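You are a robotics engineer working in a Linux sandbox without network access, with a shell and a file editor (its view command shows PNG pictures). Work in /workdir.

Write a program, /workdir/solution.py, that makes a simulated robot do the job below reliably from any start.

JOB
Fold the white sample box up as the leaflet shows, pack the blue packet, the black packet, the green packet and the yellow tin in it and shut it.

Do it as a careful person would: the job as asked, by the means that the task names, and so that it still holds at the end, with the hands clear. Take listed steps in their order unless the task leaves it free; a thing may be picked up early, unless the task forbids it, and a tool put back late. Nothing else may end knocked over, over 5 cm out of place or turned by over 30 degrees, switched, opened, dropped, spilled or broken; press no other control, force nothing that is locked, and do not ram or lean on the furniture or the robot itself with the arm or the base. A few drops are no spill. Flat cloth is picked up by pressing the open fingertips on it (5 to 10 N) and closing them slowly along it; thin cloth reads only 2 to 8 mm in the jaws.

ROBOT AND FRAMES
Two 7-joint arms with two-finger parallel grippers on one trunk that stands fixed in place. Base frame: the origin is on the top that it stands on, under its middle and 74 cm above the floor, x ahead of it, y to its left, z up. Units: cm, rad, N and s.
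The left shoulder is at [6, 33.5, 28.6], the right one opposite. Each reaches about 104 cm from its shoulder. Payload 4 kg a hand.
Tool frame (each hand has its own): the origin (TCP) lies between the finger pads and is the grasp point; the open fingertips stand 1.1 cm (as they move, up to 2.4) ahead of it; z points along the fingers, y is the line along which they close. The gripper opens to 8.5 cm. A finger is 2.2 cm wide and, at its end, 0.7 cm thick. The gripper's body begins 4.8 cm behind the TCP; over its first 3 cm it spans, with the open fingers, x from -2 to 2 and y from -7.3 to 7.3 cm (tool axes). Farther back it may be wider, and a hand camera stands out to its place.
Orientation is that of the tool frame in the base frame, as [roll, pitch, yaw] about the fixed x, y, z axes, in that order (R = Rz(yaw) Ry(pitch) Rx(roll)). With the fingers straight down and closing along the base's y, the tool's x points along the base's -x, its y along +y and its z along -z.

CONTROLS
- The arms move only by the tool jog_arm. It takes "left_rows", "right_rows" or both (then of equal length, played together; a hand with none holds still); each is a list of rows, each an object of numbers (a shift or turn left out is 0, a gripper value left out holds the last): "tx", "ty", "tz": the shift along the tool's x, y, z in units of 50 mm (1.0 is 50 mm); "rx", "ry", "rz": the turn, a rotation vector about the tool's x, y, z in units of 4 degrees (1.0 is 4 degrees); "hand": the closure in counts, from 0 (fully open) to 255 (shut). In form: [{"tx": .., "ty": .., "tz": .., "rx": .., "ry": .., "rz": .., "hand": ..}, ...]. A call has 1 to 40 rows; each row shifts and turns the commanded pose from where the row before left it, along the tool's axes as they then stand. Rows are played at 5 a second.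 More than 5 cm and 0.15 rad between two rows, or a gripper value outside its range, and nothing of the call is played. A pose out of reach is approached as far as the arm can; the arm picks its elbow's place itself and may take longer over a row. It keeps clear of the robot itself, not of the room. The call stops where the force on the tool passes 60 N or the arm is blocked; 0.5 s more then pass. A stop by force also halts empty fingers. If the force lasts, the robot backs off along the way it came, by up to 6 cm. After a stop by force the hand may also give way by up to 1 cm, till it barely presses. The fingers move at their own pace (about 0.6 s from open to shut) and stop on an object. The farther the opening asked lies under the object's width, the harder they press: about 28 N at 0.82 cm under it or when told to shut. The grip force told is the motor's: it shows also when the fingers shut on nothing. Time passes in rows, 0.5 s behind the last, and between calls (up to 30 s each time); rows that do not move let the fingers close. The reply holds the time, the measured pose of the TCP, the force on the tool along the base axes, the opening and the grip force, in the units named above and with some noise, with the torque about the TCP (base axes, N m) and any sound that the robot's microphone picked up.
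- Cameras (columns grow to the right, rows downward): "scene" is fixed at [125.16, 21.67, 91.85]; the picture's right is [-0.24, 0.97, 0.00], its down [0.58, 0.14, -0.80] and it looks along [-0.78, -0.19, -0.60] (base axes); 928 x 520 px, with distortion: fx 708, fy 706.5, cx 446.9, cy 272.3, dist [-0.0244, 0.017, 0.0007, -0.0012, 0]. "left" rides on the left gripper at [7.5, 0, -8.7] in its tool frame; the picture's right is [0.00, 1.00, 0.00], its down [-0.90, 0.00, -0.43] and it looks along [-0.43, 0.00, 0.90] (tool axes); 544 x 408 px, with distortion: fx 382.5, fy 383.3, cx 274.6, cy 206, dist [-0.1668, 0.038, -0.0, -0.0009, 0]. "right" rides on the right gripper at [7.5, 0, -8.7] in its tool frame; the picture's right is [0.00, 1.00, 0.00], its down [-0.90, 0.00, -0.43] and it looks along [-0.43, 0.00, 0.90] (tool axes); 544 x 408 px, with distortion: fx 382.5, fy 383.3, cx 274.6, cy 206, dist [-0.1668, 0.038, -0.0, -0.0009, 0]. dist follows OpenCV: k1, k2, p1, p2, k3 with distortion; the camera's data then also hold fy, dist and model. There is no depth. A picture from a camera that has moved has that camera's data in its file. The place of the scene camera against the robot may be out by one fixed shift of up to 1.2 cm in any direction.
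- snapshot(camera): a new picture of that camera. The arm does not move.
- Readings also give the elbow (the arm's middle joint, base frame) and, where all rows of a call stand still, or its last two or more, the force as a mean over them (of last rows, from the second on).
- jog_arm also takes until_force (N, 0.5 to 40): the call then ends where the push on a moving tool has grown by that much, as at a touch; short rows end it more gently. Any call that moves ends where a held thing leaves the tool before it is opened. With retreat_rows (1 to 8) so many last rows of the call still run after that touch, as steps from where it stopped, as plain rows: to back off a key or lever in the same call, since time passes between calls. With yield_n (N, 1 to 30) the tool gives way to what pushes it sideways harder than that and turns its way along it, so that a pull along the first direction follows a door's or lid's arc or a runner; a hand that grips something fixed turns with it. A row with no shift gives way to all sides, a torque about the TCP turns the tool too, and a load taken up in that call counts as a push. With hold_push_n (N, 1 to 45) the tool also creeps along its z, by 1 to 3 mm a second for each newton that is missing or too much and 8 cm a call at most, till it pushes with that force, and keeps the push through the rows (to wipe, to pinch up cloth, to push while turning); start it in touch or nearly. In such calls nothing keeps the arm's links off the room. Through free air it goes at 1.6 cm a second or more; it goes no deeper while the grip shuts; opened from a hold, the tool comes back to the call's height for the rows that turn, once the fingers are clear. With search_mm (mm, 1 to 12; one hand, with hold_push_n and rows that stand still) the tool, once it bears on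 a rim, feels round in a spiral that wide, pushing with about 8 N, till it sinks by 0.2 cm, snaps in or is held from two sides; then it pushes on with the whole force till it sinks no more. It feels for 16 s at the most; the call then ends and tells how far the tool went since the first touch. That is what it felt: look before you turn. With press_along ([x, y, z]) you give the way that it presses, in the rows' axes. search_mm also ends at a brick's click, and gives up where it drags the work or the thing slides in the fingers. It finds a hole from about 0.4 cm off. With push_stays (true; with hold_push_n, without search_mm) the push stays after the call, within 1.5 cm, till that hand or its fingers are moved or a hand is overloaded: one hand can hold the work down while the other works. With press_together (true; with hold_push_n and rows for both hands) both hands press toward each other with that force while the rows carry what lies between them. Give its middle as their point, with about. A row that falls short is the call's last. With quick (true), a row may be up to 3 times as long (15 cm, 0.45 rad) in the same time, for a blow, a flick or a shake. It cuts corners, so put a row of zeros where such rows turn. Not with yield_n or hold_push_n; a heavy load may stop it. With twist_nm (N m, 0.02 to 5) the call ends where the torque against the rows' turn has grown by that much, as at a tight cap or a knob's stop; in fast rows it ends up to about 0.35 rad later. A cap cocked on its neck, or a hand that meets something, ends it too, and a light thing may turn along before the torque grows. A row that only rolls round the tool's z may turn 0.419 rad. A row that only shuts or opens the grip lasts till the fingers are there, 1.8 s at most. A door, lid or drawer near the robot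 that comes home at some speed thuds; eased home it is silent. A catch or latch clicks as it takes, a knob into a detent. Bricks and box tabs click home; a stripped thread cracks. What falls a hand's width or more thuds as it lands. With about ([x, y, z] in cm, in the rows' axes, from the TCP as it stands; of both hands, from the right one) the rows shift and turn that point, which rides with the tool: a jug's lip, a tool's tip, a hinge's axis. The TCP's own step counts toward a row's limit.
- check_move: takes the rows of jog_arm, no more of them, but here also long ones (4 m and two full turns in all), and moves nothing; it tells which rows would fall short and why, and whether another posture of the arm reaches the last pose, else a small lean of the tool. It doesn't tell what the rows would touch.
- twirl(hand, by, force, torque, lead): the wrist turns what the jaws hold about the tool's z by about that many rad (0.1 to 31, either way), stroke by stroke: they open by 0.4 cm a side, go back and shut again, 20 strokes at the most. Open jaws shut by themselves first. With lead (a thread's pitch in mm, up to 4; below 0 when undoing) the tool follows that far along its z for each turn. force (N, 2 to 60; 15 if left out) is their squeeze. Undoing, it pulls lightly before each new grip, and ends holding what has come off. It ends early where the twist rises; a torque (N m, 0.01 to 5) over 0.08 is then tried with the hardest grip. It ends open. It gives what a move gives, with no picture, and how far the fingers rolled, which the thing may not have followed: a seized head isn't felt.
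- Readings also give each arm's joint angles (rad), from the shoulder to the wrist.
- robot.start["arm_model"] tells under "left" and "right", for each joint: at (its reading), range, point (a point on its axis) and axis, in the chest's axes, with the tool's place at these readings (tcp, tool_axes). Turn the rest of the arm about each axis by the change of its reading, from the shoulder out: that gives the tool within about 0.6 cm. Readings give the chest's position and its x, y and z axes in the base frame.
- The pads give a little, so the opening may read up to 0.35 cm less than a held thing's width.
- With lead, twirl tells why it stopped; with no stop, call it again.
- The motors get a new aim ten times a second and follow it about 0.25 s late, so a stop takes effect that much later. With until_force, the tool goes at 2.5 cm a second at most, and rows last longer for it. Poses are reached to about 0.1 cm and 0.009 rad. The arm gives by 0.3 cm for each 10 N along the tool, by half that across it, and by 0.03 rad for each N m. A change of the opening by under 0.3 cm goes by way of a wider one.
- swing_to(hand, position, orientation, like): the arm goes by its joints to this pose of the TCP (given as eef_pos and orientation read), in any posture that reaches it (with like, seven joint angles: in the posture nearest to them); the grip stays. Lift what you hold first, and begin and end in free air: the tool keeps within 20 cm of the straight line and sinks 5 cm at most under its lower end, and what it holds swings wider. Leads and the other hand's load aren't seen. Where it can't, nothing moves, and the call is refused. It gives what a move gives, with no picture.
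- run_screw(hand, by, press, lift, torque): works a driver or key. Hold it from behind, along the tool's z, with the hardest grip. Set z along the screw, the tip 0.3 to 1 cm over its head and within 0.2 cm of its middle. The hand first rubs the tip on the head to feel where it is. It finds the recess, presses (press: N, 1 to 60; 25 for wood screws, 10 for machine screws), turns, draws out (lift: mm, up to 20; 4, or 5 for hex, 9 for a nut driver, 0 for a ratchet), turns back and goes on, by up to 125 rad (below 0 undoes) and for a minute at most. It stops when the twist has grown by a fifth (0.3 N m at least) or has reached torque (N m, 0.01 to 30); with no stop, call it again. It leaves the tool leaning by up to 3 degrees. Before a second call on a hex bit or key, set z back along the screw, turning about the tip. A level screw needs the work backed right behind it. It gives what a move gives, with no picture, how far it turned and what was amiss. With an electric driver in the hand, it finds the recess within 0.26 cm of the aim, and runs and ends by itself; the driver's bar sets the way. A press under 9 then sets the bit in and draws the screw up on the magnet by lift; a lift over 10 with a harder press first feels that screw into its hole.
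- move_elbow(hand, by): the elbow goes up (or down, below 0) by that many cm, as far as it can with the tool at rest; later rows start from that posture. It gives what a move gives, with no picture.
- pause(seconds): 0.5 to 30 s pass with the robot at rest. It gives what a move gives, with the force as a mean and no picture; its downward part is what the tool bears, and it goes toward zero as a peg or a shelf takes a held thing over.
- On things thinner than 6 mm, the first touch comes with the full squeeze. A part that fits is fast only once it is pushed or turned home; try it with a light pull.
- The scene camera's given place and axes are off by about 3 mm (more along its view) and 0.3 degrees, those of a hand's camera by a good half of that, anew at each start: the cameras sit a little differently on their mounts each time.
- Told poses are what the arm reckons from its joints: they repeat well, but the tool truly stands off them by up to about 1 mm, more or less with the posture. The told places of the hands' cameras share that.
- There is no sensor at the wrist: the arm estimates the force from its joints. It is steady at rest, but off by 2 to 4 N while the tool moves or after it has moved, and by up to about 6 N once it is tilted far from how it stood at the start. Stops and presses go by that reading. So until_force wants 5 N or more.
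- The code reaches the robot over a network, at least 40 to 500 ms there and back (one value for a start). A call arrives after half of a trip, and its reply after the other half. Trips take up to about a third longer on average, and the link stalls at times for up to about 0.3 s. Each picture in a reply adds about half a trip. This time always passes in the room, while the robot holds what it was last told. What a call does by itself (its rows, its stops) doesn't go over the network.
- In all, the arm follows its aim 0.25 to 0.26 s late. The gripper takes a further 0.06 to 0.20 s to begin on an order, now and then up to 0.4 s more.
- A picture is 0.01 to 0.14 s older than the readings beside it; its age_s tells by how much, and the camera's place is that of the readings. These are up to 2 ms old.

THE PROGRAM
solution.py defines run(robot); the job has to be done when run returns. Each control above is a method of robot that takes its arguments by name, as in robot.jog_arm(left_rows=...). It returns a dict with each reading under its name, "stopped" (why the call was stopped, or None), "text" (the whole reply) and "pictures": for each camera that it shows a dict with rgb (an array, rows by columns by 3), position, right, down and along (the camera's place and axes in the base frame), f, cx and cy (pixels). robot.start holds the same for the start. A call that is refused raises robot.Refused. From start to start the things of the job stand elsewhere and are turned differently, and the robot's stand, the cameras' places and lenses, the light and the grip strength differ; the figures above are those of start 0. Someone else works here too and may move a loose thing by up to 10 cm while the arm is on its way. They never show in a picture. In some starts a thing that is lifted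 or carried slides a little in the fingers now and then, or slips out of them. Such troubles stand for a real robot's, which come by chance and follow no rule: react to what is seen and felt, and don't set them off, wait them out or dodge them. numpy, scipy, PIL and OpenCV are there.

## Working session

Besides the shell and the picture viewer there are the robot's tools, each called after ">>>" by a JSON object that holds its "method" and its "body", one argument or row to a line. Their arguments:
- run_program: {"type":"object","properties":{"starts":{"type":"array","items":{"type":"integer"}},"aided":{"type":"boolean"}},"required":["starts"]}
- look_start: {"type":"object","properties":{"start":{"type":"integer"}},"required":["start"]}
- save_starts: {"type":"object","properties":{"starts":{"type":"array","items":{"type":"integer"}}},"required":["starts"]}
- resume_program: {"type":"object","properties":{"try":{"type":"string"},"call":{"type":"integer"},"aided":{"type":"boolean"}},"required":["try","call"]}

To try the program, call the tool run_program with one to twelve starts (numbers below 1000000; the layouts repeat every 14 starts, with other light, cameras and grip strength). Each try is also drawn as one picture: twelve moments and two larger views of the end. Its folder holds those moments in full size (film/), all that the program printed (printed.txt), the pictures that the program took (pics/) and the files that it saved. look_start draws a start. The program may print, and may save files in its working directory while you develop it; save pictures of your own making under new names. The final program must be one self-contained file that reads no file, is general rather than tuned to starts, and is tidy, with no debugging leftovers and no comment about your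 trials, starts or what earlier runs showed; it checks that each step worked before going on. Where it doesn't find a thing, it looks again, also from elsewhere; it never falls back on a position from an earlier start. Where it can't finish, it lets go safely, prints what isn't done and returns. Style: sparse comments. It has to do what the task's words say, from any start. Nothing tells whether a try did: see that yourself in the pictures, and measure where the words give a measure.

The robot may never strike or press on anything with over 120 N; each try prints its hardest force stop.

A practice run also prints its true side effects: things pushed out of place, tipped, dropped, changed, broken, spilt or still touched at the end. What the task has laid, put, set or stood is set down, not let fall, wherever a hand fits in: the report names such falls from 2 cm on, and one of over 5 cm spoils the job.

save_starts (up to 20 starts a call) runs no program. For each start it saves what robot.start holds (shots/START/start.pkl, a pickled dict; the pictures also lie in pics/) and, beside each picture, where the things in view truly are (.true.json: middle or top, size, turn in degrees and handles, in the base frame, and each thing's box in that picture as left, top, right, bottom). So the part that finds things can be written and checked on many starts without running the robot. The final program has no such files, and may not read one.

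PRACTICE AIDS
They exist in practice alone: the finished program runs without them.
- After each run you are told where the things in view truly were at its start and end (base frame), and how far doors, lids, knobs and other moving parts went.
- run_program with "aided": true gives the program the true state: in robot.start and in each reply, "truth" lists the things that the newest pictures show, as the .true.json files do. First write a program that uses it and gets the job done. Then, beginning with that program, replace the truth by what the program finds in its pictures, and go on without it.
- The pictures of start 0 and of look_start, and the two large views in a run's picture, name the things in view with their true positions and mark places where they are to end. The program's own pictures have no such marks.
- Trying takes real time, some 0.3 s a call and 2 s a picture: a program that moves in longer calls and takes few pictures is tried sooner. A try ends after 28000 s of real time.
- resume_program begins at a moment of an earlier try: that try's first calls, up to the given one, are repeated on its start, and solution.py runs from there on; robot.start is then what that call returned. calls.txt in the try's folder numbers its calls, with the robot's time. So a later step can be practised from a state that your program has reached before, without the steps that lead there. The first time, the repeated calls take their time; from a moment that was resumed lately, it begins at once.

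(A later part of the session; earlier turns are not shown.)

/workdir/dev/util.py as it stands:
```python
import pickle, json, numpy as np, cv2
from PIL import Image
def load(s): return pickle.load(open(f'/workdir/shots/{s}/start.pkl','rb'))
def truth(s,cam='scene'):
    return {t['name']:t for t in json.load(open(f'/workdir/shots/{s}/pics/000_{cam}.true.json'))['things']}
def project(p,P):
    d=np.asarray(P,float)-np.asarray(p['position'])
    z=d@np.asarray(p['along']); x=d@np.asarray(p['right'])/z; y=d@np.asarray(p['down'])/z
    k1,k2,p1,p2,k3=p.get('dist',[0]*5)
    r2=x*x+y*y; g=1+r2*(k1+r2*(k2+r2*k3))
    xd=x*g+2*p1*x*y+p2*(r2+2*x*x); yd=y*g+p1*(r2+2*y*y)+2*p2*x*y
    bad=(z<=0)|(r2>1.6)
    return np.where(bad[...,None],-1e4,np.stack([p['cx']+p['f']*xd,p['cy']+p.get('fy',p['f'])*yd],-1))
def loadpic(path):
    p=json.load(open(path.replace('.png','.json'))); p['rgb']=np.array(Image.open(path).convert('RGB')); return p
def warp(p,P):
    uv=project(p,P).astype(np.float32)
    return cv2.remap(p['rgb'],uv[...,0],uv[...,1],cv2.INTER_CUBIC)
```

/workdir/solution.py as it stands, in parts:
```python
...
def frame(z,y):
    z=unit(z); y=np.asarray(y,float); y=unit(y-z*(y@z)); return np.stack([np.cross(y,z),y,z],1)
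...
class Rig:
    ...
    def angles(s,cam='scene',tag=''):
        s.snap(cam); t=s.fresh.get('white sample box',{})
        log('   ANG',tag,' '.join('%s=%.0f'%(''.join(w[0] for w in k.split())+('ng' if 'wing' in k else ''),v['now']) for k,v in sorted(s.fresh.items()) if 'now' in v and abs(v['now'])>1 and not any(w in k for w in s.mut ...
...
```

```bash
mkdir -p /workdir/src; cd /workdir/src; cat > a_base.py <<'E'
"""Fold the sample box, pack the four things in it and shut it. Units: cm, N; hinge and yaw angles in degrees."""
import itertools

import cv2
import numpy as np
from scipy import ndimage, sparse
from scipy.sparse.csgraph import dijkstra
from scipy.spatial.transform import Rotation

X, Y, Z = np.eye(3)
HANDS = ('left', 'right')
OTHER = {'left': 'right', 'right': 'left'}
OPEN = 8.5


class Trouble(Exception):
    pass


def need(condition, complaint):
    if not condition:
        raise Trouble(complaint)


# ---------------------------------------------------------------- geometry

def sin(a):
    return np.sin(np.radians(a))


def cos(a):
    return np.cos(np.radians(a))


def norm(v):
    return np.linalg.norm(v, axis=-1)


def wrap(a):
    return (a + 180) % 360 - 180


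def polar(a):
    return np.array([cos(a), sin(a)])


def spin(axis, angle):
    """Rotation matrices about a unit axis, for one angle or an array of them (rad)."""
    k = np.cross(np.eye(3), axis)
    angle = np.asarray(angle, float)[..., None, None]
    return np.eye(3) + np.sin(angle) * k + (1 - np.cos(angle)) * (k @ k)


def turn_between(a, b):
    return Rotation.from_matrix(a.T @ b).as_rotvec()


def facing(z, x):
    """Tool axes with the fingers along z and the camera on the side of x."""
    z = z / norm(z)
    y = np.cross(z, x)
    y = y / norm(y)
    return np.stack([np.cross(y, z), y, z], 1)


def down(toward, lean):
    return toward * sin(lean) - Z * cos(lean)


def to_base(place, p, R=None):
    """Carry points (or a pose) from a frame on the table, place = (x, y, yaw), into the base frame."""
    place = np.asarray(place, float)
    B = spin(Z, np.radians(place[..., 2]))
    p = (B @ np.asarray(p, float)[..., None])[..., 0] + place * [1, 1, 0]
    return p if R is None else (p, B @ R)


def to_local(place, p):
    place = np.asarray(place, float)
    return ((p - place * [1, 1, 0])[..., None, :] @ spin(Z, np.radians(place[..., 2])))[..., 0, :]


# ---------------------------------------------------------------- arm model

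UPPER, FORE, WRIST = 42.08, 31.43, 30.95
SIDE = {'left': 1, 'right': -1}
SHOULDER = {h: np.array([6, 33.5 * s, 28.6]) for h, s in SIDE.items()}
JOINT_SIGNS = {h: np.array([-s, 1, s, 1, s, 1, s]) for h, s in SIDE.items()}
JOINT_STIFFNESS = np.array([900] * 4 + [420] * 3) * 100
FLIP = np.diag([-1., -1, 1])
RADII = np.array([1.2, 1.2, 1.9, 1.9, 2.3, 2.3, 4.2, 2.6, 2.6, 4.5, 4.7, 4.7, 4.9, 4.5, 4.5, 4.8, 5.5, 5, 5, 5])
HAND_BALLS = 13
COLUMNS = ((0, 0, 5.5, 14), (0, 0, 2.5, 150), (6, 33.5, 5.2, 34), (6, -33.5, 5.2, 34))


def tip_ahead(gap):
    return np.sqrt(5.7 ** 2 - (gap / 2 - .55) ** 2) - 3.29


def posture(hand, p, R):
    """Joint angles with the elbow up, each counted right-handed about its link."""
    v = p - WRIST * R[..., 2] - SHOULDER[hand]
    j1 = np.arctan2(v[..., 1], v[..., 0])
    j4 = np.arccos(np.clip((norm(v) ** 2 - UPPER ** 2 - FORE ** 2) / (2 * UPPER * FORE), -1, 1))
    j2 = np.arctan2(norm(v[..., :2]), v[..., 2]) - np.arctan2(FORE * np.sin(j4), UPPER + FORE * np.cos(j4))
    M = np.swapaxes(spin(Z, j1) @ spin(Y, j2 + j4), -1, -2) @ R @ FLIP
    return np.stack([j1, j2, 0 * j1, j4, np.arctan2(M[..., 1, 2], M[..., 0, 2]),
                     np.arccos(np.clip(M[..., 2, 2], -1, 1)), np.arctan2(M[..., 2, 1], -M[..., 2, 0])], -1)


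def forward(hand, q):
    """Tool pose and the joints' (point, axis) pairs."""
    p, R, joints = SHOULDER[hand], np.eye(3), []
    for i, length in enumerate((0, 0, UPPER, 0, FORE, 0, WRIST)):
        axis = Y if i % 2 else Z
        joints.append((p, R @ axis))
        R = R @ spin(axis, q[..., i])
        p = p + length * R[..., 2]
    return p, R @ FLIP, joints


def hand_balls(gap):
    tip = tip_ahead(gap)
    fingers = [(0, s * y, z) for y, z in ((gap / 2 + .2, tip - 1.2), (gap / 2 + 1.2, tip - 5.1), (4.5, -6.7))
               for s in (-1, 1)]
    return np.array(fingers + [(0, 0, -9), (7.3, 0, -10.3), (6, 0, -14), (-.5, 0, -14), (0, 0, -19.5),
                               (0, 0, -25), (0, 0, -WRIST)])


def balls(hand, p, R, gap):
    """Centres of the balls (RADII) that stand for an arm, and its joint angles."""
    q = posture(hand, p, R)
    tool = p[..., None, :] + hand_balls(gap) @ np.swapaxes(R, -1, -2)
    lean = np.sin(q[..., 1])
    elbow = SHOULDER[hand] + UPPER * np.stack([lean * np.cos(q[..., 0]), lean * np.sin(q[..., 0]),
                                               np.cos(q[..., 1])], -1)
    links = [tool[..., -1, :] * (1 - u) + elbow * u for u in (.25, .5, .75, 1)]
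    links += [elbow * (1 - u) + SHOULDER[hand] * u for u in (.22, .44, .66)]
    return np.concatenate([tool, np.stack(links, -2)], -2), q


def joint_margin(q):
    """Roughly the travel that is left before a joint's limit or a singular posture."""
    return np.minimum.reduce([(q[..., 3] - .3) * 9, (2.5 - q[..., 3]) * 20, (2.02 - q[..., 5]) * 25,
                              (q[..., 5] - .2) * 25, (2.2 - abs(q[..., 0])) * 25, (2.2 - abs(q[..., 4])) * 25])


def apart(a, b, first=0):
    d = norm(a[..., first:, None, :] - b[..., None, first:, :])
    return (d - RADII[first:, None] - RADII[first:]).min((-1, -2))


def from_columns(points):
    return np.min([np.maximum(norm(points[..., :2] - (x, y)) - r, points[..., 2] - top)
                   for x, y, r, top in COLUMNS], 0)

E
cat > b_rig.py <<'E'

# ---------------------------------------------------------------- moving the arms

class Rig:
    """Moves the hands along ways: lists of (position, axes[, gap[, force to exert]]) in the base frame."""

    def __init__(self, robot):
        self.robot, self.room, self.heard = robot, None, ''
        self.reading = robot.start
        self.aim = {h: self.pose(h) for h in HANDS}
        self.carrying = False

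    def call(self, control, **arguments):
        try:
            reply = getattr(self.robot, control)(**arguments)
        except self.robot.Refused as refusal:
            raise Trouble(f'{control} was refused: {refusal}')
        if 'left_eef_pos' in reply:
            self.reading = reply
        self.heard += ''.join(line for line in reply['text'].split('\n') if 'heard' in line)
        return reply

    def pose(self, hand):
        return (np.array(self.reading[hand + '_eef_pos'], float),
                Rotation.from_euler('xyz', self.reading[hand + '_orientation']).as_matrix())

    def joints(self, hand):
        return JOINT_SIGNS[hand] * self.reading[hand + '_joint angles']

    def gap(self, hand):
        return float(np.clip(self.reading[hand + '_finger_gap'], 0, OPEN))

    def body(self, hand):
        return balls(hand, *self.pose(hand), self.gap(hand))[0]

    def give(self, hand):
        p, _, joints = forward(hand, self.joints(hand))
        J = np.array([np.cross(axis, p - point) for point, axis in joints]).T
        return J / JOINT_STIFFNESS @ J.T

    def lag(self, hand):
        return self.aim[hand][0] - self.pose(hand)[0]

    def wait(self, seconds):
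        self.call('pause', seconds=seconds)

    def picture(self, camera):
        return self.call('snapshot', camera=camera)['pictures'][camera]

    def rows(self, ways, step, turn):
        rows, at = {h: [] for h in ways}, {h: self.aim[h] for h in ways}
        for k in range(max(map(len, ways.values()))):
            goals = {h: way[min(k, len(way) - 1)] for h, way in ways.items()}
            n = int(max(max(norm(g[0] - at[h][0]) / step, norm(turn_between(at[h][1], g[1])) / turn)
                        for h, g in goals.items())) + 1
            for h, goal in goals.items():
                p, R = at[h]
                shift, rotation = (goal[0] - p) / n, turn_between(R, goal[1]) / n
                for _ in range(n):
                    values = np.r_[R.T @ shift / 5, np.degrees(rotation) / 4].tolist()
                    row = dict(zip(('tx', 'ty', 'tz', 'rx', 'ry', 'rz'), values))
                    if len(goal) > 2 and goal[2] is not None:
                        row['hand'] = float(np.clip(255 * (1 - goal[2] / OPEN), 0, 255))
                    rows[h].append(row)
                    R = R @ Rotation.from_rotvec(rotation).as_matrix()
                at[h] = goal[:2]
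        return rows, at

    def play(self, ways, step=4.5, turn=.145, **options):
        """Returns why the move stopped early, or None."""
        ways = {h: [(w[0] + self.give(h) @ w[3], *w[1:3]) if len(w) > 3 else w for w in way]
                for h, way in ways.items()}
        rows, ends = self.rows(ways, step, turn)
        for i in range(0, len(next(iter(rows.values()))), 40):
            reply = self.call('jog_arm', **{h + '_rows': r[i:i + 40] for h, r in rows.items()}, **options)
            stop = reply['stopped']
            if not stop and 'out of reach' in reply['text']:
                stop = 'out of reach'
            if stop:
                self.aim.update({h: self.pose(h) for h in ways})
                return stop
        self.aim.update(ends)
        return None

    def go(self, hand, way, step=1., turn=.12):
        """Follow a way to its end; a card that leaves the fingers only interrupts it."""
        for _ in range(4):
            stop = self.play({hand: way}, step, turn)
            if not stop or 'left the tool' not in stop:
                break
            p = self.pose(hand)[0]
            way = way[min(int(np.argmin([norm(w[0] - p) for w in way])) + 1, len(way) - 1):]
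        need(not stop, f'the {hand} hand stopped: {stop}')

    def grip(self, hand, gap):
        self.go(hand, [(*self.aim[hand], gap)] * 3)
        return self.gap(hand)

    def lower(self, hand, goal):
        """Descend by feel."""
        self.aim[hand] = self.pose(hand)
        stop = self.play({hand: [goal]}, .5, until_force=12)
        need(not stop, f'the {hand} hand met something on its way down')

    def rise(self, hand, height):
        p, R = self.pose(hand)
        if p[2] < height - .5:
            top = np.r_[p[:2], height]
            self.go(hand, [(p, R), (within_reach(hand, top, R), R)], 3)

    def route(self, hand, start, goal, height, roll, straight):
        """Up, over and down, unwinding the wrist the way that its limit allows."""
        ends = [(within_reach(hand, np.r_[p[:2], max(p[2], height)], R), R) for p, R in (start, goal[:2])]
        qa, qb = (posture(hand, *end) for end in ends)
        qa[6] += 2 * np.pi * np.round((roll - qa[6]) / (2 * np.pi))
        n = int(max(norm(ends[1][0] - ends[0][0]) / 3.6, abs(qb - qa).max() / .115)) + 2
        u = np.linspace(0, 1, n)[:, None]
        p, R, _ = forward(hand, qa + (qb - qa) * u)
        line = ends[0][0] + (ends[1][0] - ends[0][0]) * u
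        p = line if straight else np.c_[p[:, :2], line[:, 2]]
        up, fall = (np.linspace(a, b, int(norm(b - a) / 4.2) + 2)
                    for a, b in ((start[0], ends[0][0]), (ends[1][0], goal[0])))
        p = np.r_[up[1:-1], p, fall[1:]]
        R = np.array([start[1]] * (len(up) - 2) + list(R) + [goal[1]] * (len(fall) - 1))
        return np.r_[within_reach(hand, p[:-1], R[:-1]), p[-1:]], R

    def leeway(self, hand, p, R, gap):
        centres, q = balls(hand, p, R, gap)
        room = self.room.clearance(centres) if self.room else 9
        return centres, np.minimum(room, joint_margin(q) + 2)

    def travel(self, goals, height=9., straight=False):
        """Bring hands to their goals through free air, moving an idle one aside if need be."""
        best = None
        for legs in leg_orders(goals):
            plan = self.plan_legs(legs, height, straight)
            if best is None or plan[0] > best[0] + .3:
                best = plan
            if best[0] > 2:
                break
        need(best[0] > -.5, 'no free way for the arms')
        for ways in best[1]:
            self.aim.update({h: self.pose(h) for h in ways})
            stop = self.play(ways)
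            need(not stop, f'the arms stopped on their way: {stop}')
        for hand, goal in goals.items():
            self.straighten(hand)

    def plan_legs(self, legs, height, straight):
        at = {h: self.pose(h) for h in HANDS}
        roll = {h: self.joints(h)[6] for h in HANDS}
        gaps = {h: self.gap(h) for h in HANDS}
        worst, plan = 9, []
        for leg in legs:
            ways, swept = {}, {h: balls(h, *at[h], gaps[h])[0][None] for h in HANDS}
            for h, goal in leg.items():
                gap = goal[2] if len(goal) > 2 else None
                gaps[h] = gaps[h] if gap is None else gap
                options = []
                for level in [height] + [z for z in (16, 24, 32, 40) if z > height]:
                    p, R = self.route(h, at[h], goal, level, roll[h], straight and h == self.carrying)
                    centres, free = self.leeway(h, p, R, gaps[h])
                    unavoidable = min(free[0], free[-1], 3)
                    options.append((min(free.min() + 3 - max(unavoidable, 0), 3), -level, p, R, centres))
                    if options[-1][0] >= 2.9:
                        break
                free, _, p, R, swept[h] = max(options, key=lambda o: o[:2])
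                ways[h] = [(a, b, gap if a[2] >= min(height, p[-1, 2]) - .1 else None) for a, b in zip(p, R)]
                worst, at[h], roll[h] = min(worst, free), goal[:2], posture(h, *goal[:2])[6]
            steps = np.arange(max(map(len, swept.values())))
            between = apart(*(c[np.minimum(steps, len(c) - 1)] for c in swept.values()))
            worst = min(worst, between.min() - max(min(between[0], between[-1], 6) - 2.5, 0))
            plan.append(ways)
        return worst, plan

    def straighten(self, hand):
        """Bring an elbow that has drifted back to where the plans expect it."""
        q = posture(hand, *self.pose(hand))
        elbow = self.body(hand)[HAND_BALLS + 3]
        if norm(elbow - self.reading[hand + '_elbow']) > 6 and abs(q[6]) < 2.9:
            self.call('move_elbow', hand=hand, by=20)
        self.aim[hand] = self.pose(hand)


def within_reach(hand, p, R):
    v = p - WRIST * R[..., 2] - SHOULDER[hand]
    reach = np.sqrt(np.maximum(np.where(p[..., 2] > 12, 71, 73) ** 2 - v[..., 2] ** 2, 1))
    return p - v * [1, 1, 0] * np.maximum(1 - reach / norm(v[..., :2]), 0)[..., None]


def ready(hand):
    return np.array([40., 40 * SIDE[hand], 38]), facing(-Z, X)


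def leg_orders(goals):
    yield [goals]
    if len(goals) == 2:
        for h in HANDS:
            yield [{h: goals[h]}, {OTHER[h]: goals[OTHER[h]]}]
    for h in goals:
        aside = {OTHER[h]: ready(OTHER[h])}
        rest = [{OTHER[h]: goals[OTHER[h]]}] if len(goals) == 2 else []
        yield [{**aside, h: goals[h]}] + rest
        yield [aside, {h: goals[h]}] + rest

E
cat > dbg.py <<'E'


# ======== development only
import pickle, time, os, traceback
np.set_printoptions(precision=2, suppress=True, linewidth=170)
TRUTH = {}
NCALL = [0]
def log(*a):
    with open('log.txt', 'a') as f: print(*a, file=f)
_call = Rig.call
def call(self, control, **kw):
    NCALL[0] += 1
    r = _call(self, control, **kw)
    if r.get('truth') and r.get('pictures'):
        self.fresh = {t['name'].replace('white sample box ', ''): t for t in r['truth']}; TRUTH.update(self.fresh)
    extra = [l for l in r['text'].split('\n') if l and not l.startswith(('left_', 'right_', 'clock', 'chest', 'left joints allow', 'right joints allow', 'taken', 'stops so far'))]
    if extra: log('   >>', NCALL[0], control, ' | '.join(extra).split('; the commanded')[0])
    return r
Rig.call = call
E
cat > e.py <<'E'
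def run(robot):
    g=Rig(robot); pics=[]
    def V(h,x,y,a):
        s=SIDE[h]; return np.array([x,y*s,40.]),facing(-Z,np.array([cos(a),s*sin(a),0])),OPEN
    L=[(30,22,-150),(42,14,-90),(56,36,0),(36,46,80),(46,10,30)]
    for k in range(5):
        g.travel({'left':V('left',*L[k]),'right':V('right',*L[(k+3)%5])},40)
        for h in HANDS:
            p=g.picture(h); p['cam']=h; p['bodies']={a:g.body(a) for a in HANDS}; pics.append(p)
            log(k,h,g.reading['clock'],g.joints(h),posture(h,*g.pose(h)),g.body(h)[16]-g.reading[h+'_elbow'])
        if k in(1,3):
            p=g.picture('scene'); p['cam']='scene'; p['bodies']={a:g.body(a) for a in HANDS}; pics.append(p)
    t=TRUTH['inside']; c=np.array(t['top'])*[1,1,0]+5*np.array([-sin(t['yaw']),cos(t['yaw']),0])
    for h in HANDS:
        for a in(-70,70):
            v=c-SHOULDER[h]; az=np.degrees(np.arctan2(v[1],v[0]))+a; x=np.r_[polar(az),0]; R=facing(-Z,x); p=within_reach(h,c+3*x+34*Z,R)
            if joint_margin(posture(h,p,R))<1 or from_columns(p)<14: continue
            g.travel({h:(p,R)},34)
            p=g.picture(h); p['cam']=h; p['bodies']={a:g.body(a) for a in HANDS}; pics.append(p)
            log(a,h,g.reading['clock'],g.joints(h),posture(h,*g.pose(h)),g.body(h)[16]-g.reading[h+'_elbow'])
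    h='left'; p,R=ready(h); q=posture(h,p,R)
    g.travel({a:ready(a) for a in HANDS},38); log(g.reading['clock'],g.joints(h))
    g.call('swing_to',hand=h,position=p.tolist(),orientation=Rotation.from_matrix(R).as_euler('xyz').tolist(),like=(q*JOINT_SIGNS[h]).tolist()); log(g.reading['clock'],g.joints(h),q)
    pickle.dump((pics,TRUTH),open('survey.pkl','wb'))
E
cat a_base.py b_rig.py dbg.py e.py > ../solution.py; cd ..; python3 - <<'E'
exec(open('solution.py').read())
import sys; sys.path.insert(0,'dev')
from util import load
class Fake:
    Refused=KeyError
    def __init__(s,st): s.start=st
for s in (0,4,7):
    g=Rig(Fake(load(s)))
    for h in HANDS:
        p,R,_=forward(h,g.joints(h)); print(p-g.pose(h)[0],norm(turn_between(R,g.pose(h)[1])),posture(h,*g.pose(h)),g.joints(h),np.diag(g.give(h))*10)
    def V(h,x,y,a):
        s=SIDE[h]; return np.array([x,y*s,40.]),facing(-Z,np.array([cos(a),s*sin(a),0])),OPEN
    for legs in leg_orders({'left':V('left',30,22,-150),'right':V('right',36,46,80)}):
        w,plan=g.plan_legs(legs,40,False); print(w,[{h:len(x) for h,x in l.items()} for l in plan], [len(g.rows(l,4.5,.145)[0][list(l)[0]]) for l in plan[:1]])
    for v in [(30,22,-150),(42,14,-90),(56,36,0),(36,46,80),(46,10,30)]: print(posture('left',*V('left',*v)[:2]))
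E
```

```text
[ 0.77  0.43 -0.15] 0.001097433615261393 [-0.4   0.21 -0.    1.6   0.    1.33  2.74] [ 0.09  0.26 -0.62  1.59  0.15  1.34  2.59] [0.41 0.53 0.24]
[ 0.92 -0.43 -0.49] 0.0014657175730292443 [ 0.25  0.38  0.    1.55 -0.    1.22 -2.89] [-0.33  0.52  0.89  1.53 -0.41  1.29 -2.53] [0.41 0.62 0.27]
3 [{'left': 9, 'right': 39}] [39]
3 [{'left': 9}, {'right': 39}] [9]
3 [{'right': 39}, {'left': 9}] [39]
3 [{'right': 29, 'left': 9}, {'right': 13}] [29]
3 [{'right': 29}, {'left': 9}, {'right': 13}] [29]
3 [{'left': 27, 'right': 39}, {'left': 20}] [39]
3 [{'left': 27}, {'right': 39}, {'left': 20}] [27]
[-0.45 -0.11 -0.    1.67  0.    1.59  2.17]
[-0.5   0.23 -0.    1.3   0.    1.61  1.07]
[0.05 0.47 0.   0.95 0.   1.72 0.05]
[ 0.39  0.03  0.    1.54  0.    1.58 -1.  ]
[-0.53  0.37 -0.    1.11  0.    1.67 -1.05]
[ 0.11  0.6  -0.03] 0.0011016523872027385 [-0.71  0.57 -0.    1.29  0.    1.28  2.44] [-0.66  0.56 -0.07  1.31  0.04  1.28  2.42] [0.55 0.61 0.4 ]
[ 1.23 -0.63 -0.68] 0.0016381532940511554 [-0.    0.37 -0.    1.62  0.    1.16  3.14] [-0.72  0.65  1.2   1.59 -0.62  1.33 -2.58] [0.39 0.61 0.23]
3 [{'left': 13, 'right': 42}] [42]
3 [{'left': 13}, {'right': 42}] [13]
3 [{'right': 42}, {'left': 13}] [42]
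3 [{'right': 31, 'left': 13}, {'right': 13}] [31]
3 [{'right': 31}, {'left': 13}, {'right': 13}] [31]
3 [{'left': 25, 'right': 42}, {'left': 20}] [62]
3 [{'left': 25}, {'right': 42}, {'left': 20}] [45]
[-0.45 -0.11 -0.    1.67  0.    1.59  2.17]
[-0.5   0.23 -0.    1.3   0.    1.61  1.07]
[0.05 0.47 0.   0.95 0.   1.72 0.05]
[ 0.39  0.03  0.    1.54  0.    1.58 -1.  ]
[-0.53  0.37 -0.    1.11  0.    1.67 -1.05]
[-0.89  0.57  0.27] 0.0016388501073429566 [ 0.32  0.23  0.    1.71  0.    1.21 -2.82] [-0.25  0.27  0.76  1.72 -0.19  1.23 -2.59] [0.42 0.51 0.21]
[ 0.09 -0.58  0.08] 0.002731193171405375 [ 0.86  0.43  0.    1.39  0.    1.32 -2.29] [ 0.86  0.42 -0.02  1.4   0.01  1.32 -2.3 ] [0.56 0.52 0.36]
3 [{'left': 48, 'right': 33}] [77]
2.839626295653092 [{'left': 48}, {'right': 33}] [48]
3 [{'right': 33}, {'left': 48}] [62]
3 [{'right': 23, 'left': 48}, {'right': 13}] [67]
3 [{'right': 23}, {'left': 48}, {'right': 13}] [42]
3 [{'left': 31, 'right': 33}, {'left': 20}] [62]
3 [{'left': 31}, {'right': 33}, {'left': 20}] [31]
[-0.45 -0.11 -0.    1.67  0.    1.59  2.17]
[-0.5   0.23 -0.    1.3   0.    1.61  1.07]
[0.05 0.47 0.   0.95 0.   1.72 0.05]
[ 0.39  0.03  0.    1.54  0.    1.58 -1.  ]
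[-0.53  0.37 -0.    1.11  0.    1.67 -1.05]
```

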